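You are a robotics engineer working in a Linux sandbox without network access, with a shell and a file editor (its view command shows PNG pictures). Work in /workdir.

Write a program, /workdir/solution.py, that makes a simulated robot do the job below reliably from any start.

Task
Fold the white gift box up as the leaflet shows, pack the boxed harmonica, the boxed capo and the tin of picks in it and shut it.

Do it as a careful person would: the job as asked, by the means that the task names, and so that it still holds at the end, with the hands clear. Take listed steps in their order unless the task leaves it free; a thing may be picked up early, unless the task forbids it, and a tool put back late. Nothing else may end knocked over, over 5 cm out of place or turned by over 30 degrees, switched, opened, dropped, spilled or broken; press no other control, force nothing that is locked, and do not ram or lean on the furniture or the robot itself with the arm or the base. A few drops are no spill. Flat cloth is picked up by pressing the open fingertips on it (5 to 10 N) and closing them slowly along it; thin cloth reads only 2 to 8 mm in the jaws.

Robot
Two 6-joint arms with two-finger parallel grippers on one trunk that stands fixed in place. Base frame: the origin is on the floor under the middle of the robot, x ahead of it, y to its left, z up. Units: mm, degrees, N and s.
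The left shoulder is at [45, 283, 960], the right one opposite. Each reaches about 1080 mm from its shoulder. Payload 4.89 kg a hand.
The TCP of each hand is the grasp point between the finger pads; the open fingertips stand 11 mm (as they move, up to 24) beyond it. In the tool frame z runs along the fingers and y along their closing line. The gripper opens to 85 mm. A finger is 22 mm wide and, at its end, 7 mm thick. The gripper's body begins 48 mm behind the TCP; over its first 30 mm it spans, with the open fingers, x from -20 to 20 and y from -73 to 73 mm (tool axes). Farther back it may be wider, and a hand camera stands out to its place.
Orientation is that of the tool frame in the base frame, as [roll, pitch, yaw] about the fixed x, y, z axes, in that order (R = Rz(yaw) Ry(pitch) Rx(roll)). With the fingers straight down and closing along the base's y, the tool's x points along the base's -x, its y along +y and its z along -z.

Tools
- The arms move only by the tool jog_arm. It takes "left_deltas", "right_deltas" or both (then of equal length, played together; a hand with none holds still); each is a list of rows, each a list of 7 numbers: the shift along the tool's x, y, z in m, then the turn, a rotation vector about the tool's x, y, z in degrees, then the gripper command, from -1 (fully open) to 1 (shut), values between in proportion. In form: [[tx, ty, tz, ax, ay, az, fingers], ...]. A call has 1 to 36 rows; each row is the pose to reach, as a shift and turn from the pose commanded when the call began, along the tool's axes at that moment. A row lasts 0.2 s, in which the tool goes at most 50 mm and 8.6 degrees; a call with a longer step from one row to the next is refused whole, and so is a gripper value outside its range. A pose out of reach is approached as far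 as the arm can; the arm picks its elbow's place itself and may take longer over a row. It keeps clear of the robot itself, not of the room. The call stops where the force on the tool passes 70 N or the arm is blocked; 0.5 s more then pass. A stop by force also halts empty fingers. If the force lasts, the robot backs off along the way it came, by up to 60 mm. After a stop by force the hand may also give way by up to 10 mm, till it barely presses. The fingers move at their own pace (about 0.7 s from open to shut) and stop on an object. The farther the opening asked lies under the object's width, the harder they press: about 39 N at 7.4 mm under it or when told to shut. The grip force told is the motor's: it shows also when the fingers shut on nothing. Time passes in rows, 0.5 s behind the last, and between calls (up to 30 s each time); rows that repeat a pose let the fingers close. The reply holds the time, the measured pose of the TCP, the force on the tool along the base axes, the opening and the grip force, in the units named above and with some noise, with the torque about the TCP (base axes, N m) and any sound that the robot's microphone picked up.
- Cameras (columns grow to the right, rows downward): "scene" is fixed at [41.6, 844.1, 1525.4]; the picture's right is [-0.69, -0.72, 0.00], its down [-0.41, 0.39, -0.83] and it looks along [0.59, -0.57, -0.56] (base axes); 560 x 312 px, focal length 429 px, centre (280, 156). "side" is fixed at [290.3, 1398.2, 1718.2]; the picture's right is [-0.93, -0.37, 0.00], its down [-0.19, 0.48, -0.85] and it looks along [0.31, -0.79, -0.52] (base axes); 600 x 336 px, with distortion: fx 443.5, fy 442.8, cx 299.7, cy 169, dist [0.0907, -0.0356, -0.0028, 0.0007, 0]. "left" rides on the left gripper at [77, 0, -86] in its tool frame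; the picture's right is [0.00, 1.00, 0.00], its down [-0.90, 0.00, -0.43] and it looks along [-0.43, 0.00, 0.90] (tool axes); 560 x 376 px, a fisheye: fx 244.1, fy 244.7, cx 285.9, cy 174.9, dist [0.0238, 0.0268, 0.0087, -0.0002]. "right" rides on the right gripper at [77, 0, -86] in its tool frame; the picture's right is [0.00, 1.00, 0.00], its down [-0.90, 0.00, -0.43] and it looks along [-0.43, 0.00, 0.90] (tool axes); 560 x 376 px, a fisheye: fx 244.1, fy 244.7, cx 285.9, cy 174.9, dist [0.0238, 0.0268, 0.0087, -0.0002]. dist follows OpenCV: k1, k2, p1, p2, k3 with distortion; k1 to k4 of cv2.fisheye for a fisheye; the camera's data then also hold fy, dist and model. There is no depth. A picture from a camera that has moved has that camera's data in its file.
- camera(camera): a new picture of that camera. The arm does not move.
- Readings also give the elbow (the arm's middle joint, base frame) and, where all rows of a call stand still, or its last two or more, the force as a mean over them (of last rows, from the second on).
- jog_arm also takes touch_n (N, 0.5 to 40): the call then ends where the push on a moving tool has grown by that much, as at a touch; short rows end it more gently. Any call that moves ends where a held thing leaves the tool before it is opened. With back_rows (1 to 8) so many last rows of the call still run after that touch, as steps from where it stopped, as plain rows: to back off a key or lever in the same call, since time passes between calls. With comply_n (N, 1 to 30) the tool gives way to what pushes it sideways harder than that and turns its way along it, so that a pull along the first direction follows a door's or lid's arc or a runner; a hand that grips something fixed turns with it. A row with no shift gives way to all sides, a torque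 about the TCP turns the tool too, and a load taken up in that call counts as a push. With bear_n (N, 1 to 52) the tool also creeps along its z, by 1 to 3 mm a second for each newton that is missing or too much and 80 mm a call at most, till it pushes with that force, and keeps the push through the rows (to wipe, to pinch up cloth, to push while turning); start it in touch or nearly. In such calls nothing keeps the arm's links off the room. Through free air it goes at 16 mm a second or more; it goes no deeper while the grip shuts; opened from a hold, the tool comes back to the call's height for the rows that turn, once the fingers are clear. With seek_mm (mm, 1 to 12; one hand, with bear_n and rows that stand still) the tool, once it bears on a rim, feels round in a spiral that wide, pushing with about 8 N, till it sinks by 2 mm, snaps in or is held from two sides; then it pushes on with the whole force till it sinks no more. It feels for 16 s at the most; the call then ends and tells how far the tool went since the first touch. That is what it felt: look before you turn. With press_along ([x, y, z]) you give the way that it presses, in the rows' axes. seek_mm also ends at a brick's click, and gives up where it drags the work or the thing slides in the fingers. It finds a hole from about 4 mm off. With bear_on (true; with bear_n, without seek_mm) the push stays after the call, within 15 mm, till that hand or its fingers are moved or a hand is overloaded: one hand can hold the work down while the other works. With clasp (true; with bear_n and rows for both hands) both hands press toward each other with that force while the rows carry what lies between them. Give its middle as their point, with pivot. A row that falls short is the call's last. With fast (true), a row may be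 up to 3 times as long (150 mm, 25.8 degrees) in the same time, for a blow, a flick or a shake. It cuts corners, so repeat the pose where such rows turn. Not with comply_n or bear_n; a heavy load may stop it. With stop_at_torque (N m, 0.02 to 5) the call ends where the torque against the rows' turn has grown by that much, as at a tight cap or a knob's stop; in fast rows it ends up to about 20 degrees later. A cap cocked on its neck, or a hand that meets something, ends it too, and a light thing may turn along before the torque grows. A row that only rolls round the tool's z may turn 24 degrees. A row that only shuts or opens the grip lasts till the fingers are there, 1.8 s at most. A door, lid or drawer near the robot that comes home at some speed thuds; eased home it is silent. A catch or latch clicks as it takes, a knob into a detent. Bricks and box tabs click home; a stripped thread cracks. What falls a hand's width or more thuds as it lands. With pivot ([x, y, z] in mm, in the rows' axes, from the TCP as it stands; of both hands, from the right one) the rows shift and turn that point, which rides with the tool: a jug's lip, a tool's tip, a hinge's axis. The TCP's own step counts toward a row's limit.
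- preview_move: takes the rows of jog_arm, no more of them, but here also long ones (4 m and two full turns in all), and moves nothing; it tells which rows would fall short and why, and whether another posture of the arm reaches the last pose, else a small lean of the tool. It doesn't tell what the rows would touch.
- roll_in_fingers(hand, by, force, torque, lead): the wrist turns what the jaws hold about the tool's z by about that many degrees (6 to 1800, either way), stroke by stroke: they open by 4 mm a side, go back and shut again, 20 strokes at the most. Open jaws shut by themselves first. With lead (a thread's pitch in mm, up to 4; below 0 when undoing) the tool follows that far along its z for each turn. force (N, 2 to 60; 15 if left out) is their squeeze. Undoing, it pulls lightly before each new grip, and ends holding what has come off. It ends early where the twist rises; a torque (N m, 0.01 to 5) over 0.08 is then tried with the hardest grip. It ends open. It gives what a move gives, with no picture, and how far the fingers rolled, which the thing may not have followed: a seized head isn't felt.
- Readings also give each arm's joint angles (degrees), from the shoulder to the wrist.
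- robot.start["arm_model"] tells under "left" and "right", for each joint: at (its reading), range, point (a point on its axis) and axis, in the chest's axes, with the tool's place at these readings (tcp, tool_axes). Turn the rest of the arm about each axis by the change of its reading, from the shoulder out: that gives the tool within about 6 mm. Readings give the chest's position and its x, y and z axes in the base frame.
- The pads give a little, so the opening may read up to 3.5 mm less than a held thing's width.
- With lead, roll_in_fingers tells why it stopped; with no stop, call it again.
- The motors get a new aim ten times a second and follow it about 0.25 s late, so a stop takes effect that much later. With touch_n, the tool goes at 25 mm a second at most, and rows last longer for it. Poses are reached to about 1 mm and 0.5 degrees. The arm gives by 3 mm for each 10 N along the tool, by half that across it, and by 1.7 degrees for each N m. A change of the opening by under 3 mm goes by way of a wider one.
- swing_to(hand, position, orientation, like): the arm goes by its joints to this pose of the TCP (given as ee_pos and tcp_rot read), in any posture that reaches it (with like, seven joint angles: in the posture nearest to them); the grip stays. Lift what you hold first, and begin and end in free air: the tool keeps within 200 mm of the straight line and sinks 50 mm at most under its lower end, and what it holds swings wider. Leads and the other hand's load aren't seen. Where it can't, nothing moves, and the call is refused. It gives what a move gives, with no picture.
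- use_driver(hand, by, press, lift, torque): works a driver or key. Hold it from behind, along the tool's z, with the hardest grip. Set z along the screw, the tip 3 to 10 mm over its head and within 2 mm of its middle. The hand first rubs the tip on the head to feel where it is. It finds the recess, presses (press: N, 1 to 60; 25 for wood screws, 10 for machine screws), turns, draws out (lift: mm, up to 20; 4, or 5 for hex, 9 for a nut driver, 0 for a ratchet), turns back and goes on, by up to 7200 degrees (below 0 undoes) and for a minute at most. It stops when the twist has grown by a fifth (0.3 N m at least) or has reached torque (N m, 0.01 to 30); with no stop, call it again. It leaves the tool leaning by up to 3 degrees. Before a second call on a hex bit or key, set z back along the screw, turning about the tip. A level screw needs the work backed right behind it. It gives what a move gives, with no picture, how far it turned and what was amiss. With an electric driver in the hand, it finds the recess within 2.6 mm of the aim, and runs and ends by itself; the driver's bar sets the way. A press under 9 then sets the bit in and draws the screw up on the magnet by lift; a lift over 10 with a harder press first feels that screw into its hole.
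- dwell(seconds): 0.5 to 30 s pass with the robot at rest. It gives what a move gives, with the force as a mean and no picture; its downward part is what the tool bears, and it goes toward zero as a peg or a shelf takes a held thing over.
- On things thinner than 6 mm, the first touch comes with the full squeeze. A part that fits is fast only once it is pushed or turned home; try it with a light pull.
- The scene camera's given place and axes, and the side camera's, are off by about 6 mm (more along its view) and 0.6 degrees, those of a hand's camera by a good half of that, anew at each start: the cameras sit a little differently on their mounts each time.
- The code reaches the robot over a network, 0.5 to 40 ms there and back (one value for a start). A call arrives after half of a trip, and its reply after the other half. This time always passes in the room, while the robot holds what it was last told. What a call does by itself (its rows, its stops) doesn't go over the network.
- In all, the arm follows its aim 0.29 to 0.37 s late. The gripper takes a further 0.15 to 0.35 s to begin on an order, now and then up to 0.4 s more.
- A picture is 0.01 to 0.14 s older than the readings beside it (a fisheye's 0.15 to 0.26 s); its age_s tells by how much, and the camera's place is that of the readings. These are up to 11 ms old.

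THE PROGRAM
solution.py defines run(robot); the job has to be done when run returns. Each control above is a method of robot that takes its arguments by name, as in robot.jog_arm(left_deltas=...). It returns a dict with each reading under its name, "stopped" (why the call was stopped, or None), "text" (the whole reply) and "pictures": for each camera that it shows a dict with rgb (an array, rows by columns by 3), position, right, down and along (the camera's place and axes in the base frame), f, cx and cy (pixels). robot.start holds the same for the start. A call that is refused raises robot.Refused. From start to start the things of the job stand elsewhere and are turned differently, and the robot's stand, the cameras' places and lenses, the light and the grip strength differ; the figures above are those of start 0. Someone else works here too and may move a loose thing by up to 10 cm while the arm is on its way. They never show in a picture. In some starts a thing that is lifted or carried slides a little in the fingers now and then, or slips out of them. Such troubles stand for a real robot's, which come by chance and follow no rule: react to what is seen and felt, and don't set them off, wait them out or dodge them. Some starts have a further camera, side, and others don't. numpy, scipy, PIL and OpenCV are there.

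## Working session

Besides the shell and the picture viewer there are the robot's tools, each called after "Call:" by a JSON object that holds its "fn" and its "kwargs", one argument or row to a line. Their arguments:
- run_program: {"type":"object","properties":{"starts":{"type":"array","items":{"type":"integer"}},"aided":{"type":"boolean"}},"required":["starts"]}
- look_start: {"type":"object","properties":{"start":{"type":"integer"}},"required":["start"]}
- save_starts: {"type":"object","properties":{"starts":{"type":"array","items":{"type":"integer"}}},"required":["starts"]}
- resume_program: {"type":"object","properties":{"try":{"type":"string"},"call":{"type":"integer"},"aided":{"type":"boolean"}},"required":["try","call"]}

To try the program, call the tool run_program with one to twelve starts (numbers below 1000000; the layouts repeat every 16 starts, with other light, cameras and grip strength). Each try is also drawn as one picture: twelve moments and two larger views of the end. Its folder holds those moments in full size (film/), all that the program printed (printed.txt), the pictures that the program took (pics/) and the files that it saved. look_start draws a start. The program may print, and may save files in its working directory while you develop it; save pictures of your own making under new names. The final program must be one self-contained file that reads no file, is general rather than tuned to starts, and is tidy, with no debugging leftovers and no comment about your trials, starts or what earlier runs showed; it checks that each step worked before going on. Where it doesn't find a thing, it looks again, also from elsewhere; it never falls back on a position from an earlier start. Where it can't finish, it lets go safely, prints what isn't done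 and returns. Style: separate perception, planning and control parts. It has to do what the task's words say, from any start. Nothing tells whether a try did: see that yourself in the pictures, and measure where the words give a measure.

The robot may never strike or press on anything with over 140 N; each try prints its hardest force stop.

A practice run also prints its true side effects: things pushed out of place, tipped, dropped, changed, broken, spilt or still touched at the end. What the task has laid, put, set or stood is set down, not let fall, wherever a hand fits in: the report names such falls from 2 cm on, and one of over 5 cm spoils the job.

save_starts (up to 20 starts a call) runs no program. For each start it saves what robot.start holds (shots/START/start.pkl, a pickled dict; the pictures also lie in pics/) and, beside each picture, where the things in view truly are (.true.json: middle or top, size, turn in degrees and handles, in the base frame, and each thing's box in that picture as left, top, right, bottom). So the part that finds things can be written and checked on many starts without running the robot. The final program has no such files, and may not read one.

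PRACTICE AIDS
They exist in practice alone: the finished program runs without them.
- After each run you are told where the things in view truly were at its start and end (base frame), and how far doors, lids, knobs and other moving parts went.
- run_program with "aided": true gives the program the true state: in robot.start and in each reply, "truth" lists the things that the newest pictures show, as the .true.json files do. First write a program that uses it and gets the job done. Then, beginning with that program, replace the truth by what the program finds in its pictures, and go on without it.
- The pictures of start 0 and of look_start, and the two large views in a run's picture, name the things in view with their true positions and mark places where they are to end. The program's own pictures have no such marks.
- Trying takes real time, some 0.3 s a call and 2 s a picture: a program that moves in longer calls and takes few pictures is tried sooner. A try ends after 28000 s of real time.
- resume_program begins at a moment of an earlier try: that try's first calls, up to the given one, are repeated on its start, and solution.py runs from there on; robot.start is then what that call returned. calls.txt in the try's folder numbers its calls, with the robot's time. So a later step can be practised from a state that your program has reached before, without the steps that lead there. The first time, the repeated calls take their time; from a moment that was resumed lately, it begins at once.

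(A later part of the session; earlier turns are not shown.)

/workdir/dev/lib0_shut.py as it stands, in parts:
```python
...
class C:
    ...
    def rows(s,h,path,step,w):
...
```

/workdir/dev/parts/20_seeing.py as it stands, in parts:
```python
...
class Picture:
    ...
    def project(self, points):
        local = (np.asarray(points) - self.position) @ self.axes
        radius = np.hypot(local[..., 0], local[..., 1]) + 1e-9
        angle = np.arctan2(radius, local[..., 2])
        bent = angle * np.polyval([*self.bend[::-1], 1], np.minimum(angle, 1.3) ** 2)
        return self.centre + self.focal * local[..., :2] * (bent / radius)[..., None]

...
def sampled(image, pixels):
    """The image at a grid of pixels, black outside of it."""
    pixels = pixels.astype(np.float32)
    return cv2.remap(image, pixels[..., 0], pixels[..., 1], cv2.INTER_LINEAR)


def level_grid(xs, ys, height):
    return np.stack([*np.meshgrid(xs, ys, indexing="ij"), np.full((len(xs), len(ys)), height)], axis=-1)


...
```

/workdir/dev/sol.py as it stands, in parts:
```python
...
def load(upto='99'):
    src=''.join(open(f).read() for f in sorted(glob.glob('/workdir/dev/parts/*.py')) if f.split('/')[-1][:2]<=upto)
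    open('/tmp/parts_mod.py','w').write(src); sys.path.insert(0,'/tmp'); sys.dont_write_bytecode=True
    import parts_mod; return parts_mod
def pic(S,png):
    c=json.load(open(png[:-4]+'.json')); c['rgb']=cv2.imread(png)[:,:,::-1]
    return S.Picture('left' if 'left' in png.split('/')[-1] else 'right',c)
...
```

Call:
{"fn": "save_starts", "kwargs": {
  "starts": [1060,1061,1062,1063,1064,1065,1066,1067,1068,1069,1070,1071,1072,1073,1074,1075,1076,1077,1078,1079]
}}

```text
shots/1060: start.pkl, pics/000_scene.true.json, pics/000_right.true.json, pics/000_left.true.json, pics/000_side.true.json
shots/1061: start.pkl, pics/000_scene.true.json, pics/000_right.true.json, pics/000_left.true.json, pics/000_side.true.json
shots/1062: start.pkl, pics/000_scene.true.json, pics/000_right.true.json, pics/000_left.true.json, pics/000_side.true.json
shots/1063: start.pkl, pics/000_scene.true.json, pics/000_right.true.json, pics/000_left.true.json, pics/000_side.true.json
shots/1064: start.pkl, pics/000_scene.true.json, pics/000_right.true.json, pics/000_left.true.json, pics/000_side.true.json
shots/1065: start.pkl, pics/000_scene.true.json, pics/000_right.true.json, pics/000_left.true.json, pics/000_side.true.json
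shots/1066: start.pkl, pics/000_scene.true.json, pics/000_right.true.json, pics/000_left.true.json, pics/000_side.true.json
shots/1067: start.pkl, pics/000_scene.true.json, pics/000_right.true.json, pics/000_left.true.json, pics/000_side.true.json
shots/1068: start.pkl, pics/000_scene.true.json, pics/000_right.true.json, pics/000_left.true.json, pics/000_side.true.json
shots/1069: start.pkl, pics/000_scene.true.json, pics/000_right.true.json, pics/000_left.true.json, pics/000_side.true.json
shots/1070: start.pkl, pics/000_scene.true.json, pics/000_right.true.json, pics/000_left.true.json, pics/000_side.true.json
shots/1071: start.pkl, pics/000_scene.true.json, pics/000_right.true.json, pics/000_left.true.json, pics/000_side.true.json
shots/1072: start.pkl, pics/000_scene.true.json, pics/000_right.true.json, pics/000_left.true.json, pics/000_side.true.json
shots/1073: start.pkl, pics/000_scene.true.json, pics/000_right.true.json, pics/000_left.true.json, pics/000_side.true.json
shots/1074: start.pkl, pics/000_scene.true.json, pics/000_right.true.json, pics/000_left.true.json, pics/000_side.true.json
shots/1075: start.pkl, pics/000_scene.true.json, pics/000_right.true.json, pics/000_left.true.json, pics/000_side.true.json
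shots/1076: start.pkl, pics/000_scene.true.json, pics/000_right.true.json, pics/000_left.true.json, pics/000_side.true.json
shots/1077: start.pkl, pics/000_scene.true.json, pics/000_right.true.json, pics/000_left.true.json, pics/000_side.true.json
shots/1078: start.pkl, pics/000_scene.true.json, pics/000_right.true.json, pics/000_left.true.json, pics/000_side.true.json
shots/1079: start.pkl, pics/000_scene.true.json, pics/000_right.true.json, pics/000_left.true.json, pics/000_side.true.json
```

Call:
{"fn": "save_starts", "kwargs": {
  "starts": [1080,1081,1082,1083,1084,1085,1086,1087,1088,1089,1090,1091,1092,1093,1094,1095,1096,1097,1098,1099]
}}

```text
shots/1080: start.pkl, pics/000_scene.true.json, pics/000_right.true.json, pics/000_left.true.json, pics/000_side.true.json
shots/1081: start.pkl, pics/000_scene.true.json, pics/000_right.true.json, pics/000_left.true.json, pics/000_side.true.json
shots/1082: start.pkl, pics/000_scene.true.json, pics/000_right.true.json, pics/000_left.true.json, pics/000_side.true.json
shots/1083: start.pkl, pics/000_scene.true.json, pics/000_right.true.json, pics/000_left.true.json, pics/000_side.true.json
shots/1084: start.pkl, pics/000_scene.true.json, pics/000_right.true.json, pics/000_left.true.json, pics/000_side.true.json
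shots/1085: start.pkl, pics/000_scene.true.json, pics/000_right.true.json, pics/000_left.true.json, pics/000_side.true.json
shots/1086: start.pkl, pics/000_scene.true.json, pics/000_right.true.json, pics/000_left.true.json, pics/000_side.true.json
shots/1087: start.pkl, pics/000_scene.true.json, pics/000_right.true.json, pics/000_left.true.json, pics/000_side.true.json
shots/1088: start.pkl, pics/000_scene.true.json, pics/000_right.true.json, pics/000_left.true.json, pics/000_side.true.json
shots/1089: start.pkl, pics/000_scene.true.json, pics/000_right.true.json, pics/000_left.true.json, pics/000_side.true.json
shots/1090: start.pkl, pics/000_scene.true.json, pics/000_right.true.json, pics/000_left.true.json, pics/000_side.true.json
shots/1091: start.pkl, pics/000_scene.true.json, pics/000_right.true.json, pics/000_left.true.json, pics/000_side.true.json
shots/1092: start.pkl, pics/000_scene.true.json, pics/000_right.true.json, pics/000_left.true.json, pics/000_side.true.json
shots/1093: start.pkl, pics/000_scene.true.json, pics/000_right.true.json, pics/000_left.true.json, pics/000_side.true.json
shots/1094: start.pkl, pics/000_scene.true.json, pics/000_right.true.json, pics/000_left.true.json, pics/000_side.true.json
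shots/1095: start.pkl, pics/000_scene.true.json, pics/000_right.true.json, pics/000_left.true.json, pics/000_side.true.json
shots/1096: start.pkl, pics/000_scene.true.json, pics/000_right.true.json, pics/000_left.true.json, pics/000_side.true.json
shots/1097: start.pkl, pics/000_scene.true.json, pics/000_right.true.json, pics/000_left.true.json, pics/000_side.true.json
shots/1098: start.pkl, pics/000_scene.true.json, pics/000_right.true.json, pics/000_left.true.json, pics/000_side.true.json
shots/1099: start.pkl, pics/000_scene.true.json, pics/000_right.true.json, pics/000_left.true.json, pics/000_side.true.json
```

```bash
cd /workdir && cat > dev/tscan.py <<'EOF'
import sys; sys.path.insert(0,'/workdir/dev')
from sol import *
S=load(); rows=[]
for d in sorted(glob.glob('/workdir/shots/1???')):
    for h in ('left','right'):
        p=pic(S,d+f'/pics/000_{h}.png'); g=S.level_grid(np.arange(740,1000,6.),np.arange(-500,500,6.),740)
        px=p.project(g); c=S.sampled(p.rgb,px).reshape(-1,3); l=c.mean(1); c=c[(l>42)]; l=c.mean(1); m=np.percentile(l,35); c=c[np.abs(l/m-1)<.12]; col=np.median(c,0)
        hp=np.abs(p.light-cv2.GaussianBlur(p.light,(0,0),1.5)); n=S.sampled(hp,np.round(px)).ravel(); ll=S.sampled(p.light,px).ravel(); noise=np.median(n[np.abs(ll/m-1)<.12])/m*100
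        gx=np.hypot(cv2.Sobel(p.light,5,1,0),cv2.Sobel(p.light,5,0,1)); b=cv2.GaussianBlur(p.light,(0,0),2); gb=np.hypot(cv2.Sobel(b,5,1,0),cv2.Sobel(b,5,0,1)); k=gb>np.percentile(gb,99)
        rows.append((int(d[-4:]),h[0],m,col[0]/col[2],col[1]/col[[0,2]].mean(),noise,gx[k].mean()/gb[k].mean(),p.focal[0]))
for i,n in enumerate(('level','r/b','g','noise','sharp','f'),2):
    R=sorted(rows,key=lambda r:r[i]); f=lambda r:'%d%s:%.2f'%(r[0],r[1],r[i])
    print(n,*map(f,R[:4]),'.. %.2f ..'%R[len(R)//2][i],*map(f,R[-4:]))
EOF
python3 dev/tscan.py
```

```text
level 1003r:81.82 1048r:82.49 1099l:83.34 1084r:86.17 .. 112.60 .. 1033l:143.44 1042l:146.08 1011r:150.68 1004r:169.66
r/b 1008l:0.78 1056r:0.80 1034r:0.80 1093r:0.80 .. 0.93 .. 1044r:1.07 1066l:1.08 1090r:1.13 1043r:1.18
g 1057r:0.93 1057l:0.94 1054r:0.94 1008l:0.94 .. 0.98 .. 1036l:1.02 1036r:1.02 1061r:1.02 1010l:1.03
noise 1007l:0.41 1095l:0.45 1075l:0.45 1045l:0.46 .. 0.59 .. 1033l:0.90 1062l:0.91 1017l:1.61 1057l:2.94
sharp 1038r:1.46 1079l:1.48 1022l:1.49 1093r:1.49 .. 1.67 .. 1072l:1.91 1061l:1.95 1048l:1.98 1091l:2.05
f 1000l:244.10 1000r:244.10 1001l:244.10 1001r:244.10 .. 244.10 .. 1098l:244.10 1098r:244.10 1099l:244.10 1099r:244.10
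```

```bash
cd /workdir && cp solution.py dev/final_v2.py && dev/b 99
```

```text
(no output)
```

Call:
{"fn": "run_program", "kwargs": {
  "starts": [1003,1004,1008,1043,1057,1017,1038,1091,1048,1011,1090,1056],
  "aided": true
}}

```text
start 1003: the program ran to its end; ended at 738 s after 296 calls; force stops 0; side effects: none; picture: runs/070_start1003/film.png
truly, at the start (base frame, mm): white gift box middle [780.0, -125.0, 741.0], turned 13.0 degrees; boxed harmonica middle [863.0, 390.0, 750.0], turned -107.0 degrees; white gift box inside top [780.0, -124.0, 743.0], turned 13.0 degrees; boxed capo middle [783.0, -374.0, 749.0], turned -16.0 degrees; tin of picks middle [667.0, 381.0, 748.0], turned 171.0 degrees; white gift box left side middle [675.0, -151.0, 741.0], turned to -0.0 degrees (shut 90.0, open 0.0); white gift box left front ear middle [701.0, -260.0, 741.0], turned to -0.0 degrees (shut 90.0, open 0.0); white gift box left back ear middle [649.0, -41.0, 741.0], turned to 0.0 degrees (shut 90.0, open 0.0); white gift box front wall middle [806.0, -235.0, 741.0], turned to -0.0 degrees (shut 90.0, open 0.0); white gift box wall top middle [813.0, -265.0, 741.0], turned to -0.0 degrees (shut 90.0, open 0.0); white gift box back wall middle [753.0, -15.0, 741.0], turned to -0.0 degrees (shut 90.0, open 0.0); white gift box inner wall middle [820.0, -293.0, 741.0], turned to -0.0 degrees (shut 90.0, open 0.0); white gift box lid flap middle [704.0, 190.0, 741.0], turned to -0.0 degrees (shut 90.0, open 0.0); white gift box left lid wing middle [633.0, 70.0, 741.0], turned to 0.0 degrees (shut 90.0, open 0.0); white gift box right side middle [885.0, -100.0, 741.0], turned to -0.0 degrees (shut 90.0, open 0.0); white gift box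 lid middle [728.0, 90.0, 741.0], turned to 0.0 degrees (shut 90.0, open 0.0)
truly, at the end (base frame, mm): white gift box middle [727.0, -79.0, 741.0], turned -1.0 degrees; boxed harmonica middle [698.0, -78.0, 753.0], turned 178.0 degrees; white gift box inside top [727.0, -78.0, 743.0], turned -1.0 degrees; boxed capo middle [751.0, -108.0, 752.0], turned 0.0 degrees; tin of picks middle [747.0, -33.0, 751.0], turned 89.0 degrees; white gift box wall top middle [727.0, -163.0, 795.0], turned to 79.1 degrees (shut 90.0, open 0.0); white gift box front wall middle [727.0, -166.0, 768.0], turned to 89.6 degrees (shut 90.0, open 0.0); white gift box inner wall middle [727.0, -159.0, 770.0], turned to 100.0 degrees (shut 90.0, open 0.0); white gift box left front ear middle [674.0, -162.0, 768.0], turned to 89.6 degrees (shut 90.0, open 0.0); white gift box lid flap middle [727.0, -155.0, 766.0], turned to 86.8 degrees (shut 90.0, open 0.0); white gift box right front ear middle [779.0, -163.0, 768.0], turned to 89.6 degrees (shut 90.0, open 0.0); white gift box lid middle [727.0, -74.0, 791.0], turned to 93.2 degrees (shut 90.0, open 0.0); white gift box left lid wing middle [653.0, -75.0, 771.0], turned to 96.8 degrees (shut 90.0, open 0.0); white gift box right lid wing middle [803.0, -77.0, 770.0], turned to 94.2 degrees (shut 90.0, open 0.0); white gift box left side middle [646.0, -79.0, 768.0], turned to 89.5 degrees (shut 90.0, open 0.0); white gift box right side middle [809.0, -80.0, 768.0], turned to 89.5 degrees (shut 90.0, open 0.0)
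truly, parts that move: white gift box left side turns from 90 (shut) to 0 (open) degrees: -0 at the start, -0 to 148.9 on the way, 89.5 at the end; white gift box left front ear turns from 90 (shut) to 0 (open) degrees: -0 at the start, -37.5 to 157 on the way, 89.6 at the end; white gift box left back ear turns from 90 (shut) to 0 (open) degrees: 0 at the start, -37.4 to 159.3 on the way, 89.6 at the end; white gift box front wall turns from 90 (shut) to 0 (open) degrees: -0 at the start, -0.1 to 90.5 on the way, 89.6 at the end; white gift box wall top turns from 90 (shut) to 0 (open) degrees: -0 at the start, -0 to 81.1 on the way, 79.1 at the end; white gift box back wall turns from 90 (shut) to 0 (open) degrees: -0 at the start, -0.2 to 90.5 on the way, 89.1 at the end; white gift box inner wall turns from 90 (shut) to 0 (open) degrees: -0 at the start, -0 to 123.9 on the way, 100 at the end; white gift box lid flap turns from 90 (shut) to 0 (open) degrees: -0 at the start, -0 to 137.3 on the way, 86.8 at the end
OK 0:26s 1:84s 2:253s 3:287s 4:353s 5:401s 6:499s 7:542s 8:630s 9:734s

start 1004: the program ran to its end; ended at 742 s after 308 calls; force stops 0; side effects: none; picture: runs/070_start1004/film.png
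truly, at the start (base frame, mm): white gift box middle [770.0, -162.0, 741.0], turned 8.0 degrees; boxed harmonica middle [624.0, 323.0, 750.0], turned -177.0 degrees; white gift box inside top [770.0, -160.0, 743.0], turned 8.0 degrees; boxed capo middle [677.0, -499.0, 749.0], turned -8.0 degrees; tin of picks middle [790.0, 259.0, 748.0], turned -103.0 degrees; white gift box lid flap middle [725.0, 160.0, 741.0], turned to -0.0 degrees (shut 90.0, open 0.0); white gift box left side middle [663.0, -176.0, 741.0], turned to -0.0 degrees (shut 90.0, open 0.0); white gift box left front ear middle [678.0, -288.0, 741.0], turned to -0.0 degrees (shut 90.0, open 0.0); white gift box lid middle [739.0, 58.0, 741.0], turned to 0.0 degrees (shut 90.0, open 0.0); white gift box left back ear middle [647.0, -65.0, 741.0], turned to 0.0 degrees (shut 90.0, open 0.0); white gift box left lid wing middle [642.0, 48.0, 741.0], turned to 0.0 degrees (shut 90.0, open 0.0); white gift box right lid wing middle [836.0, 74.0, 741.0], turned to 0.0 degrees (shut 90.0, open 0.0); white gift box front wall middle [785.0, -274.0, 741.0], turned to -0.0 degrees (shut 90.0, open 0.0); white gift box wall top middle [789.0, -303.0, 741.0], turned to -0.0 degrees (shut 90.0, open 0.0); yellow t-shirt middle [950.0, 444.0, 775.0], its own corners (two of the hem, then the upper outer ends) [[945.0, 363.0, 742.0], [927.0, 439.0, 741.0], [1048.0, 460.0, 741.0], [877.0, 383.0, 743.0]], the middle of its top edge [1002.0, 536.0, 742.0], 17% lying open; white gift box inner wall middle [793.0, -332.0, 741.0], turned to -0.0 degrees (shut 90.0, open 0.0)
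truly, at the end (base frame, mm): white gift box middle [674.0, -83.0, 741.0], turned 0.0 degrees; boxed harmonica middle [644.0, -80.0, 753.0], turned 177.0 degrees; white gift box inside top [674.0, -81.0, 743.0], turned 0.0 degrees; boxed capo middle [696.0, -109.0, 752.0], turned 0.0 degrees; tin of picks middle [695.0, -38.0, 751.0], turned 180.0 degrees; white gift box wall top middle [673.0, -166.0, 795.0], turned to 78.4 degrees (shut 90.0, open 0.0); white gift box front wall middle [673.0, -169.0, 768.0], turned to 89.6 degrees (shut 90.0, open 0.0); white gift box inner wall middle [673.0, -162.0, 770.0], turned to 100.7 degrees (shut 90.0, open 0.0); white gift box left front ear middle [621.0, -166.0, 768.0], turned to 89.6 degrees (shut 90.0, open 0.0); white gift box lid flap middle [674.0, -158.0, 766.0], turned to 85.9 degrees (shut 90.0, open 0.0); white gift box right front ear middle [726.0, -166.0, 768.0], turned to 89.6 degrees (shut 90.0, open 0.0); white gift box lid middle [674.0, -76.0, 791.0], turned to 94.0 degrees (shut 90.0, open 0.0); white gift box left lid wing middle [598.0, -78.0, 770.0], turned to 92.7 degrees (shut 90.0, open 0.0); white gift box right lid wing middle [750.0, -79.0, 770.0], turned to 94.3 degrees (shut 90.0, open 0.0); white gift box left side middle [592.0, -82.0, 768.0], turned to 89.6 degrees (shut 90.0, open 0.0); white gift box right side middle [756.0, -83.0, 768.0], turned to 89.6 degrees (shut 90.0, open 0.0)
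truly, parts that move: white gift box lid flap turns from 90 (shut) to 0 (open) degrees: -0 at the start, -0 to 137.3 on the way, 85.9 at the end; white gift box left side turns from 90 (shut) to 0 (open) degrees: -0 at the start, -0 to 151.3 on the way, 89.6 at the end; white gift box left front ear turns from 90 (shut) to 0 (open) degrees: -0 at the start, -47 to 152.6 on the way, 89.6 at the end; white gift box lid turns from 90 (shut) to 0 (open) degrees: 0 at the start, -0.6 to 94 on the way, 94 at the end; white gift box left back ear turns from 90 (shut) to 0 (open) degrees: 0 at the start, -47 to 157.2 on the way, 89.5 at the end; white gift box left lid wing turns from 90 (shut) to 0 (open) degrees: 0 at the start, 0 to 163.4 on the way, 92.7 at the end; white gift box right lid wing turns from 90 (shut) to 0 (open) degrees: 0 at the start, 0 to 166.4 on the way, 94.3 at the end; white gift box front wall turns from 90 (shut) to 0 (open) degrees: -0 at the start, -0.1 to 90.6 on the way, 89.6 at the end
OK 0:25s 1:106s 2:274s 3:307s 4:370s 5:417s 6:508s 7:551s 8:635s 9:739s

start 1008: the program ran to its end; ended at 748 s after 296 calls; force stops 0; side effects: none; picture: runs/070_start1008/film.png
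truly, at the start (base frame, mm): white gift box middle [833.0, -120.0, 741.0], turned 37.0 degrees; boxed harmonica middle [766.0, 389.0, 750.0], turned 127.0 degrees; white gift box inside top [832.0, -118.0, 743.0], turned 37.0 degrees; boxed capo middle [803.0, -343.0, 749.0], turned -118.0 degrees; tin of picks middle [919.0, 384.0, 748.0], turned 149.0 degrees; white gift box lid flap middle [637.0, 139.0, 741.0], turned to -0.0 degrees (shut 90.0, open 0.0); white gift box left back ear middle [679.0, -95.0, 741.0], turned to 0.0 degrees (shut 90.0, open 0.0); white gift box left side middle [747.0, -185.0, 741.0], turned to -0.0 degrees (shut 90.0, open 0.0); white gift box lid middle [700.0, 57.0, 741.0], turned to -0.0 degrees (shut 90.0, open 0.0); white gift box left lid wing middle [620.0, 1.0, 741.0], turned to 0.0 degrees (shut 90.0, open 0.0); white gift box right lid wing middle [775.0, 119.0, 741.0], turned to 0.0 degrees (shut 90.0, open 0.0); white gift box left front ear middle [815.0, -274.0, 741.0], turned to -0.0 degrees (shut 90.0, open 0.0); white gift box back wall middle [765.0, -29.0, 741.0], turned to -0.0 degrees (shut 90.0, open 0.0)
truly, at the end (base frame, mm): white gift box middle [775.0, -77.0, 741.0], turned 0.0 degrees; boxed harmonica middle [748.0, -75.0, 753.0], turned -1.0 degrees; white gift box inside top [775.0, -76.0, 743.0], turned 0.0 degrees; boxed capo middle [801.0, -107.0, 752.0], turned -1.0 degrees; tin of picks middle [794.0, -35.0, 751.0], turned 180.0 degrees; white gift box wall top middle [775.0, -161.0, 795.0], turned to 78.9 degrees (shut 90.0, open 0.0); white gift box left front ear middle [722.0, -160.0, 768.0], turned to 89.6 degrees (shut 90.0, open 0.0); white gift box front wall middle [775.0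, -164.0, 768.0], turned to 89.6 degrees (shut 90.0, open 0.0); white gift box inner wall middle [775.0, -157.0, 770.0], turned to 100.1 degrees (shut 90.0, open 0.0); white gift box lid flap middle [775.0, -153.0, 766.0], turned to 85.8 degrees (shut 90.0, open 0.0); white gift box right front ear middle [827.0, -161.0, 768.0], turned to 89.6 degrees (shut 90.0, open 0.0); white gift box lid middle [775.0, -71.0, 791.0], turned to 94.1 degrees (shut 90.0, open 0.0); white gift box left lid wing middle [700.0, -73.0, 770.0], turned to 93.9 degrees (shut 90.0, open 0.0); white gift box left side middle [694.0, -77.0, 768.0], turned to 89.6 degrees (shut 90.0, open 0.0); white gift box right lid wing middle [851.0, -74.0, 770.0], turned to 94.3 degrees (shut 90.0, open 0.0); white gift box right side middle [857.0, -78.0, 768.0], turned to 89.6 degrees (shut 90.0, open 0.0)
truly, parts that move: white gift box lid flap turns from 90 (shut) to 0 (open) degrees: -0 at the start, -0 to 137.1 on the way, 85.8 at the end; white gift box left back ear turns from 90 (shut) to 0 (open) degrees: 0 at the start, -48.6 to 155.9 on the way, 89.5 at the end; white gift box left side turns from 90 (shut) to 0 (open) degrees: -0 at the start, -0 to 151.8 on the way, 89.6 at the end; white gift box lid turns from 90 (shut) to 0 (open) degrees: -0 at the start, -1 to 94.1 on the way, 94.1 at the end; white gift box left lid wing turns from 90 (shut) to 0 (open) degrees: 0 at the start, -0.3 to 165.3 on the way, 93.9 at the end; white gift box right lid wing turns from 90 (shut) to 0 (open) degrees: 0 at the start, 0 to 166.5 on the way, 94.3 at the end; white gift box left front ear turns from 90 (shut) to 0 (open) degrees: -0 at the start, -48.7 to 155.6 on the way, 89.6 at the end; white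 gift box back wall turns from 90 (shut) to 0 (open) degrees: -0 at the start, -0.2 to 90.5 on the way, 88.2 at the end
OK 0:28s 1:94s 2:263s 3:296s 4:364s 5:412s 6:507s 7:551s 8:642s 9:744s

start 1043: the program ran to its end; ended at 789 s after 320 calls; force stops 0; side effects: none; picture: runs/070_start1043/film.png
truly, at the start (base frame, mm): white gift box middle [755.0, -102.0, 741.0], turned 2.0 degrees; boxed harmonica middle [786.0, 318.0, 750.0], turned -90.0 degrees; white gift box inside top [755.0, -100.0, 743.0], turned 2.0 degrees; boxed capo middle [643.0, -340.0, 749.0], turned 12.0 degrees; tin of picks middle [680.0, 300.0, 748.0], turned 13.0 degrees; white gift box left front ear middle [650.0, -217.0, 741.0], turned to -0.0 degrees (shut 90.0, open 0.0); white gift box left side middle [647.0, -105.0, 741.0], turned to -0.0 degrees (shut 90.0, open 0.0); white gift box left lid wing middle [651.0, 120.0, 741.0], turned to 0.0 degrees (shut 90.0, open 0.0); white gift box left back ear middle [644.0, 8.0, 741.0], turned to 0.0 degrees (shut 90.0, open 0.0); white gift box front wall middle [758.0, -215.0, 741.0], turned to -0.0 degrees (shut 90.0, open 0.0); white gift box wall top middle [759.0, -245.0, 741.0], turned to -0.0 degrees (shut 90.0, open 0.0); white gift box inner wall middle [760.0, -274.0, 741.0], turned to -0.0 degrees (shut 90.0, open 0.0); white gift box lid flap middle [746.0, 223.0, 741.0], turned to -0.0 degrees (shut 90.0, open 0.0); white gift box lid middle [749.0, 119.0, 741.0], turned to 0.0 degrees (shut 90.0, open 0.0); white gift box back wall middle [752.0, 11.0, 741.0], turned to -0.0 degrees (shut 90.0, open 0.0); white gift box right front ear middle [866.0, -211.0, 741.0], turned to -0.0 degrees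 (shut 90.0, open 0.0)
truly, at the end (base frame, mm): white gift box middle [675.0, -80.0, 741.0], turned 0.0 degrees; boxed harmonica middle [645.0, -78.0, 753.0], turned 178.0 degrees; white gift box inside top [675.0, -78.0, 743.0], turned 0.0 degrees; boxed capo middle [699.0, -108.0, 752.0], turned 0.0 degrees; tin of picks middle [693.0, -35.0, 751.0], turned 0.0 degrees; white gift box wall top middle [674.0, -163.0, 795.0], turned to 79.1 degrees (shut 90.0, open 0.0); white gift box front wall middle [674.0, -166.0, 768.0], turned to 89.6 degrees (shut 90.0, open 0.0); white gift box inner wall middle [674.0, -159.0, 770.0], turned to 100.0 degrees (shut 90.0, open 0.0); white gift box right front ear middle [726.0, -163.0, 768.0], turned to 89.6 degrees (shut 90.0, open 0.0); white gift box lid flap middle [674.0, -155.0, 766.0], turned to 86.6 degrees (shut 90.0, open 0.0); white gift box left front ear middle [622.0, -163.0, 768.0], turned to 89.6 degrees (shut 90.0, open 0.0); white gift box lid middle [675.0, -74.0, 791.0], turned to 93.4 degrees (shut 90.0, open 0.0); white gift box right lid wing middle [750.0, -77.0, 771.0], turned to 95.0 degrees (shut 90.0, open 0.0); white gift box left lid wing middle [599.0, -76.0, 771.0], turned to 94.0 degrees (shut 90.0, open 0.0); white gift box right side middle [756.0, -80.0, 768.0], turned to 89.6 degrees (shut 90.0, open 0.0); white gift box left side middle [593.0, -79.0, 768.0], turned to 89.6 degrees (shut 90.0, open 0.0)
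truly, parts that move: white gift box left front ear turns from 90 (shut) to 0 (open) degrees: -0 at the start, -36.4 to 155.5 on the way, 89.6 at the end; white gift box left side turns from 90 (shut) to 0 (open) degrees: -0 at the start, -0 to 148.6 on the way, 89.6 at the end; white gift box left lid wing turns from 90 (shut) to 0 (open) degrees: 0 at the start, 0 to 165.3 on the way, 94 at the end; white gift box left back ear turns from 90 (shut) to 0 (open) degrees: 0 at the start, -36.4 to 157.3 on the way, 89.5 at the end; white gift box front wall turns from 90 (shut) to 0 (open) degrees: -0 at the start, -0.1 to 90.5 on the way, 89.6 at the end; white gift box wall top turns from 90 (shut) to 0 (open) degrees: -0 at the start, -0 to 81.2 on the way, 79.1 at the end; white gift box inner wall turns from 90 (shut) to 0 (open) degrees: -0 at the start, -0 to 124.9 on the way, 100 at the end; white gift box lid flap turns from 90 (shut) to 0 (open) degrees: -0 at the start, -0 to 135.9 on the way, 86.6 at the end
OK 0:28s 1:125s 2:295s 3:329s 4:394s 5:442s 6:540s 7:584s 8:678s 9:785s

start 1057: the program ran to its end; ended at 742 s after 294 calls; force stops 0; side effects: none; picture: runs/070_start1057/film.png
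truly, at the start (base frame, mm): white gift box middle [846.0, -147.0, 741.0], turned 13.0 degrees; boxed harmonica middle [789.0, 303.0, 750.0], turned 168.0 degrees; white gift box inside top [846.0, -146.0, 743.0], turned 13.0 degrees; boxed capo middle [898.0, -417.0, 749.0], turned -103.0 degrees; tin of picks middle [912.0, 454.0, 748.0], turned -70.0 degrees; white gift box left side middle [741.0, -172.0, 741.0], turned to -0.0 degrees (shut 90.0, open 0.0); white gift box left front ear middle [766.0, -282.0, 741.0], turned to -0.0 degrees (shut 90.0, open 0.0); white gift box left back ear middle [715.0, -62.0, 741.0], turned to 0.0 degrees (shut 90.0, open 0.0); white gift box front wall middle [872.0, -258.0, 741.0], turned to -0.0 degrees (shut 90.0, open 0.0); white gift box wall top middle [879.0, -287.0, 741.0], turned to -0.0 degrees (shut 90.0, open 0.0); white gift box back wall middle [820.0, -37.0, 741.0], turned to -0.0 degrees (shut 90.0, open 0.0); white gift box inner wall middle [885.0, -316.0, 741.0], turned to -0.0 degrees (shut 90.0, open 0.0); white gift box left lid wing middle [700.0, 49.0, 741.0], turned to 0.0 degrees (shut 90.0, open 0.0); white gift box lid middle [796.0, 68.0, 741.0], turned to -0.0 degrees (shut 90.0, open 0.0); white gift box right side middle [951.0, -123.0, 741.0], turned to -0.0 degrees (shut 90.0, open 0.0)
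truly, at the end (base frame, mm): white gift box middle [824.0, -78.0, 741.0], turned -1.0 degrees; boxed harmonica middle [796.0, -79.0, 753.0], turned 179.0 degrees; white gift box inside top [824.0, -76.0, 743.0], turned -1.0 degrees; boxed capo middle [850.0, -106.0, 752.0], turned 0.0 degrees; tin of picks middle [845.0, -32.0, 751.0], turned 179.0 degrees; white gift box wall top middle [823.0, -161.0, 795.0], turned to 78.3 degrees (shut 90.0, open 0.0); white gift box left front ear middle [771.0, -160.0, 768.0], turned to 89.6 degrees (shut 90.0, open 0.0); white gift box front wall middle [823.0, -164.0, 768.0], turned to 89.6 degrees (shut 90.0, open 0.0); white gift box inner wall middle [823.0, -157.0, 770.0], turned to 100.8 degrees (shut 90.0, open 0.0); white gift box lid flap middle [823.0, -153.0, 766.0], turned to 86.6 degrees (shut 90.0, open 0.0); white gift box right front ear middle [876.0, -162.0, 768.0], turned to 89.6 degrees (shut 90.0, open 0.0); white gift box left side middle [743.0, -77.0, 768.0], turned to 89.6 degrees (shut 90.0, open 0.0); white gift box lid middle [825.0, -72.0, 791.0], turned to 93.4 degrees (shut 90.0, open 0.0); white gift box left lid wing middle [748.0, -73.0, 771.0], turned to 92.5 degrees (shut 90.0, open 0.0); white gift box right lid wing middle [900.0, -75.0, 771.0], turned to 94.3 degrees (shut 90.0, open 0.0); white gift box right side middle [906.0, -79.0, 768.0], turned to 89.6 degrees (shut 90.0, open 0.0)
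truly, parts that move: white gift box left side turns from 90 (shut) to 0 (open) degrees: -0 at the start, -0 to 148.8 on the way, 89.6 at the end; white gift box left front ear turns from 90 (shut) to 0 (open) degrees: -0 at the start, -37.1 to 156 on the way, 89.6 at the end; white gift box left back ear turns from 90 (shut) to 0 (open) degrees: 0 at the start, -37 to 155.8 on the way, 89.5 at the end; white gift box front wall turns from 90 (shut) to 0 (open) degrees: -0 at the start, -0.1 to 90.7 on the way, 89.6 at the end; white gift box wall top turns from 90 (shut) to 0 (open) degrees: -0 at the start, -0 to 80.2 on the way, 78.3 at the end; white gift box back wall turns from 90 (shut) to 0 (open) degrees: -0 at the start, -0.2 to 90.5 on the way, 88.8 at the end; white gift box inner wall turns from 90 (shut) to 0 (open) degrees: -0 at the start, -0 to 121.8 on the way, 100.8 at the end; white gift box left lid wing turns from 90 (shut) to 0 (open) degrees: 0 at the start, -0.2 to 163 on the way, 92.5 at the end
OK 0:27s 1:88s 2:257s 3:291s 4:354s 5:402s 6:498s 7:542s 8:632s 9:737s

start 1017: the program ran to its end; ended at 743 s after 286 calls; force stops 0; side effects: none; picture: runs/070_start1017/film.png
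truly, at the start (base frame, mm): white gift box middle [833.0, -132.0, 741.0], turned 30.0 degrees; boxed harmonica middle [859.0, 341.0, 750.0], turned -8.0 degrees; white gift box inside top [832.0, -130.0, 743.0], turned 30.0 degrees; boxed capo middle [858.0, -412.0, 749.0], turned 130.0 degrees; tin of picks middle [937.0, 338.0, 748.0], turned -2.0 degrees; white gift box left back ear middle [683.0, -88.0, 741.0], turned to 0.0 degrees (shut 90.0, open 0.0); white gift box left side middle [739.0, -186.0, 741.0], turned to -0.0 degrees (shut 90.0, open 0.0); white gift box left lid wing middle [636.0, 14.0, 741.0], turned to 0.0 degrees (shut 90.0, open 0.0); white gift box left front ear middle [795.0, -283.0, 741.0], turned to -0.0 degrees (shut 90.0, open 0.0); white gift box back wall middle [776.0, -34.0, 741.0], turned to -0.0 degrees (shut 90.0, open 0.0)
truly, at the end (base frame, mm): white gift box middle [777.0, -78.0, 741.0], turned 1.0 degrees; boxed harmonica middle [748.0, -82.0, 753.0], turned 0.0 degrees; white gift box inside top [777.0, -76.0, 743.0], turned 1.0 degrees; boxed capo middle [802.0, -104.0, 752.0], turned -180.0 degrees; tin of picks middle [795.0, -33.0, 751.0], turned -89.0 degrees; white gift box wall top middle [778.0, -161.0, 795.0], turned to 78.2 degrees (shut 90.0, open 0.0); white gift box left front ear middle [725.0, -162.0, 768.0], turned to 89.6 degrees (shut 90.0, open 0.0); white gift box front wall middle [778.0, -165.0, 768.0], turned to 89.6 degrees (shut 90.0, open 0.0); white gift box inner wall middle [778.0, -157.0, 770.0], turned to 100.8 degrees (shut 90.0, open 0.0); white gift box lid flap middle [778.0, -153.0, 766.0], turned to 86.2 degrees (shut 90.0, open 0.0); white gift box right front ear middle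 [830.0, -161.0, 768.0], turned to 89.6 degrees (shut 90.0, open 0.0); white gift box lid middle [777.0, -71.0, 791.0], turned to 93.7 degrees (shut 90.0, open 0.0); white gift box left lid wing middle [701.0, -75.0, 770.0], turned to 94.1 degrees (shut 90.0, open 0.0); white gift box left side middle [695.0, -79.0, 768.0], turned to 89.6 degrees (shut 90.0, open 0.0); white gift box right lid wing middle [852.0, -73.0, 770.0], turned to 94.4 degrees (shut 90.0, open 0.0); white gift box right side middle [858.0, -77.0, 768.0], turned to 89.6 degrees (shut 90.0, open 0.0)
truly, parts that move: white gift box left back ear turns from 90 (shut) to 0 (open) degrees: 0 at the start, -38.1 to 156.8 on the way, 89.5 at the end; white gift box left side turns from 90 (shut) to 0 (open) degrees: -0 at the start, -0 to 149.1 on the way, 89.6 at the end; white gift box left lid wing turns from 90 (shut) to 0 (open) degrees: 0 at the start, -0.3 to 165.7 on the way, 94.1 at the end; white gift box left front ear turns from 90 (shut) to 0 (open) degrees: -0 at the start, -38.2 to 154.4 on the way, 89.6 at the end; white gift box back wall turns from 90 (shut) to 0 (open) degrees: -0 at the start, -0.2 to 90.5 on the way, 88.6 at the end; white gift box front wall turns from 90 (shut) to 0 (open) degrees: -0 at the start, -0.1 to 90.6 on the way, 89.6 at the end; white gift box lid flap turns from 90 (shut) to 0 (open) degrees: -0 at the start, -0 to 136.2 on the way, 86.2 at the end; white gift box wall top turns from 90 (shut) to 0 (open) degrees: -0 at the start, -0 to 80.2 on the way, 78.2 at the end
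OK 0:29s 1:82s 2:252s 3:286s 4:355s 5:403s 6:502s 7:546s 8:634s 9:739s

start 1038: the program ran to its end; ended at 89 s after 47 calls; force stops 1, the hardest at 70 N; side effects: none; picture: runs/070_start1038/film.png
truly, at the start (base frame, mm): white gift box middle [800.0, -102.0, 741.0], turned 16.0 degrees; boxed harmonica middle [987.0, 381.0, 750.0], turned 101.0 degrees; white gift box inside top [799.0, -100.0, 743.0], turned 16.0 degrees; boxed capo middle [697.0, -381.0, 749.0], turned -71.0 degrees; tin of picks middle [855.0, 390.0, 748.0], turned 78.0 degrees; white gift box lid flap middle [711.0, 210.0, 741.0], turned to -0.0 degrees (shut 90.0, open 0.0); white gift box lid middle [739.0, 111.0, 741.0], turned to 0.0 degrees (shut 90.0, open 0.0); white gift box left lid wing middle [645.0, 88.0, 741.0], turned to 0.0 degrees (shut 90.0, open 0.0); white gift box left front ear middle [727.0, -240.0, 741.0], turned to -0.0 degrees (shut 90.0, open 0.0); white gift box right lid wing middle [832.0, 141.0, 741.0], turned to 0.0 degrees (shut 90.0, open 0.0); white gift box left side middle [696.0, -132.0, 741.0], turned to -0.0 degrees (shut 90.0, open 0.0); white gift box back wall middle [769.0, 7.0, 741.0], turned to -0.0 degrees (shut 90.0, open 0.0); white gift box left back ear middle [665.0, -23.0, 741.0], turned to 0.0 degrees (shut 90.0, open 0.0); white gift box front wall middle [831.0, -211.0, 741.0], turned to -0.0 degrees (shut 90.0, open 0.0); white gift box wall top middle [839.0, -240.0, 741.0], turned to -0.0 degrees (shut 90.0, open 0.0); white gift box inner wall middle [847.0, -268.0, 741.0], turned to -0.0 degrees (shut 90.0, open 0.0)
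truly, at the end (base frame, mm): white gift box middle [720.0, -79.0, 741.0], turned 1.0 degrees; boxed harmonica middle [987.0, 381.0, 750.0], turned 101.0 degrees; white gift box inside top [720.0, -77.0, 743.0], turned 1.0 degrees; boxed capo middle [697.0, -381.0, 749.0], turned -71.0 degrees; tin of picks middle [855.0, 390.0, 748.0], turned 78.0 degrees; white gift box lid flap middle [717.0, 246.0, 742.0], turned to 0.0 degrees (shut 90.0, open 0.0); white gift box left front ear middle [614.0, -192.0, 743.0], turned to 1.1 degrees (shut 90.0, open 0.0); white gift box lid middle [718.0, 143.0, 742.0], turned to -0.0 degrees (shut 90.0, open 0.0); white gift box inner wall middle [722.0, -251.0, 742.0], turned to -0.0 degrees (shut 90.0, open 0.0); white gift box right lid wing middle [815.0, 147.0, 742.0], turned to 0.0 degrees (shut 90.0, open 0.0); white gift box wall top middle [722.0, -222.0, 742.0], turned to -0.0 degrees (shut 90.0, open 0.0); white gift box left lid wing middle [620.0, 145.0, 742.0], turned to 0.0 degrees (shut 90.0, open 0.0); white gift box front wall middle [722.0, -192.0, 742.0], turned to 0.0 degrees (shut 90.0, open 0.0); white gift box left side middle [612.0, -80.0, 742.0], turned to 1.3 degrees (shut 90.0, open 0.0); white gift box back wall middle [719.0, 35.0, 742.0], turned to 0.0 degrees (shut 90.0, open 0.0); white gift box right back ear middle [827.0, 35.0, 742.0], turned to 0.2 degrees (shut 90.0, open 0.0)
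truly, parts that move: white gift box lid flap turns from 90 (shut) to 0 (open) degrees: -0 at the start, -0 to -0 on the way, 0 at the end; white gift box lid turns from 90 (shut) to 0 (open) degrees: 0 at the start, -0.1 to 0 on the way, -0 at the end; white gift box left lid wing turns from 90 (shut) to 0 (open) degrees: 0 at the start, 0 to 0 on the way, 0 at the end; white gift box left front ear turns from 90 (shut) to 0 (open) degrees: -0 at the start, -0 to 1.1 on the way, 1.1 at the end; white gift box right lid wing turns from 90 (shut) to 0 (open) degrees: 0 at the start, 0 to 0 on the way, 0 at the end; white gift box left side turns from 90 (shut) to 0 (open) degrees: -0 at the start, -0 to 1.3 on the way, 1.3 at the end; white gift box back wall turns from 90 (shut) to 0 (open) degrees: -0 at the start, -0 to 0.1 on the way, 0 at the end; white gift box left back ear turns from 90 (shut) to 0 (open) degrees: 0 at the start, 0 to 1.3 on the way, 1.3 at the end
FAILED after 0:27s 1:78s | Unfinished('the right hand met something on its way')

start 1091: the program ran to its end; ended at 761 s after 308 calls; force stops 0; side effects: none; picture: runs/070_start1091/film.png
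truly, at the start (base frame, mm): white gift box middle [755.0, -102.0, 741.0], turned 2.0 degrees; boxed harmonica middle [786.0, 318.0, 750.0], turned -90.0 degrees; white gift box inside top [755.0, -100.0, 743.0], turned 2.0 degrees; boxed capo middle [643.0, -340.0, 749.0], turned 12.0 degrees; tin of picks middle [680.0, 300.0, 748.0], turned 13.0 degrees; white gift box lid flap middle [746.0, 223.0, 741.0], turned to -0.0 degrees (shut 90.0, open 0.0); white gift box left front ear middle [650.0, -217.0, 741.0], turned to -0.0 degrees (shut 90.0, open 0.0); white gift box left side middle [647.0, -105.0, 741.0], turned to -0.0 degrees (shut 90.0, open 0.0); white gift box left lid wing middle [651.0, 120.0, 741.0], turned to 0.0 degrees (shut 90.0, open 0.0); white gift box lid middle [749.0, 119.0, 741.0], turned to 0.0 degrees (shut 90.0, open 0.0); yellow t-shirt middle [950.0, 494.0, 775.0], its own corners (two of the hem, then the upper outer ends) [[945.0, 413.0, 742.0], [927.0, 489.0, 741.0], [1048.0, 510.0, 741.0], [877.0, 433.0, 743.0]], the middle of its top edge [1002.0, 586.0, 742.0], 17% lying open; white gift box right lid wing middle [846.0, 125.0, 741.0], turned to 0.0 degrees (shut 90.0, open 0.0); white gift box left back ear middle [644.0, 8.0, 741.0], turned to 0.0 degrees (shut 90.0, open 0.0); white gift box front wall middle [758.0, -215.0, 741.0], turned to -0.0 degrees (shut 90.0, open 0.0); white gift box wall top middle [759.0, -245.0, 741.0], turned to -0.0 degrees (shut 90.0, open 0.0); white gift box inner wall middle [760.0, -274.0, 741.0], turned to -0.0 degrees (shut 90.0, open 0.0)
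truly, at the end (base frame, mm): white gift box middle [675.0, -81.0, 741.0], turned 1.0 degrees; boxed harmonica middle [647.0, -84.0, 753.0], turned 180.0 degrees; white gift box inside top [675.0, -79.0, 743.0], turned 1.0 degrees; boxed capo middle [700.0, -110.0, 752.0], turned 1.0 degrees; tin of picks middle [694.0, -33.0, 751.0], turned 1.0 degrees; white gift box wall top middle [676.0, -164.0, 795.0], turned to 79.9 degrees (shut 90.0, open 0.0); white gift box front wall middle [676.0, -167.0, 768.0], turned to 89.6 degrees (shut 90.0, open 0.0); white gift box inner wall middle [676.0, -160.0, 770.0], turned to 99.2 degrees (shut 90.0, open 0.0); white gift box lid flap middle [676.0, -156.0, 768.0], turned to 86.0 degrees (shut 90.0, open 0.0); white gift box left front ear middle [624.0, -165.0, 768.0], turned to 89.6 degrees (shut 90.0, open 0.0); white gift box right front ear middle [729.0, -163.0, 768.0], turned to 89.6 degrees (shut 90.0, open 0.0); white gift box lid middle [675.0, -73.0, 792.0], turned to 93.9 degrees (shut 90.0, open 0.0); white gift box left lid wing middle [600.0, -77.0, 772.0], turned to 94.5 degrees (shut 90.0, open 0.0); white gift box right lid wing middle [751.0, -75.0, 772.0], turned to 94.5 degrees (shut 90.0, open 0.0); white gift box left side middle [594.0, -81.0, 768.0], turned to 89.6 degrees (shut 90.0, open 0.0); white gift box right side middle [757.0, -80.0, 768.0], turned to 89.6 degrees (shut 90.0, open 0.0)
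truly, parts that move: white gift box lid flap turns from 90 (shut) to 0 (open) degrees: -0 at the start, -0 to 135.2 on the way, 86 at the end; white gift box left front ear turns from 90 (shut) to 0 (open) degrees: -0 at the start, -39.2 to 158 on the way, 89.6 at the end; white gift box left side turns from 90 (shut) to 0 (open) degrees: -0 at the start, -0 to 149.3 on the way, 89.6 at the end; white gift box left lid wing turns from 90 (shut) to 0 (open) degrees: 0 at the start, 0 to 166.4 on the way, 94.5 at the end; white gift box lid turns from 90 (shut) to 0 (open) degrees: 0 at the start, -0.6 to 93.9 on the way, 93.9 at the end; white gift box right lid wing turns from 90 (shut) to 0 (open) degrees: 0 at the start, 0 to 166.5 on the way, 94.5 at the end; white gift box left back ear turns from 90 (shut) to 0 (open) degrees: 0 at the start, -39.2 to 154.3 on the way, 89.5 at the end; white gift box front wall turns from 90 (shut) to 0 (open) degrees: -0 at the start, -0.1 to 90.7 on the way, 89.6 at the end
OK 0:26s 1:108s 2:276s 3:310s 4:376s 5:424s 6:520s 7:564s 8:650s 9:757s

start 1048: the program ran to its end; ended at 735 s after 295 calls; force stops 0; side effects: none; picture: runs/070_start1048/film.png
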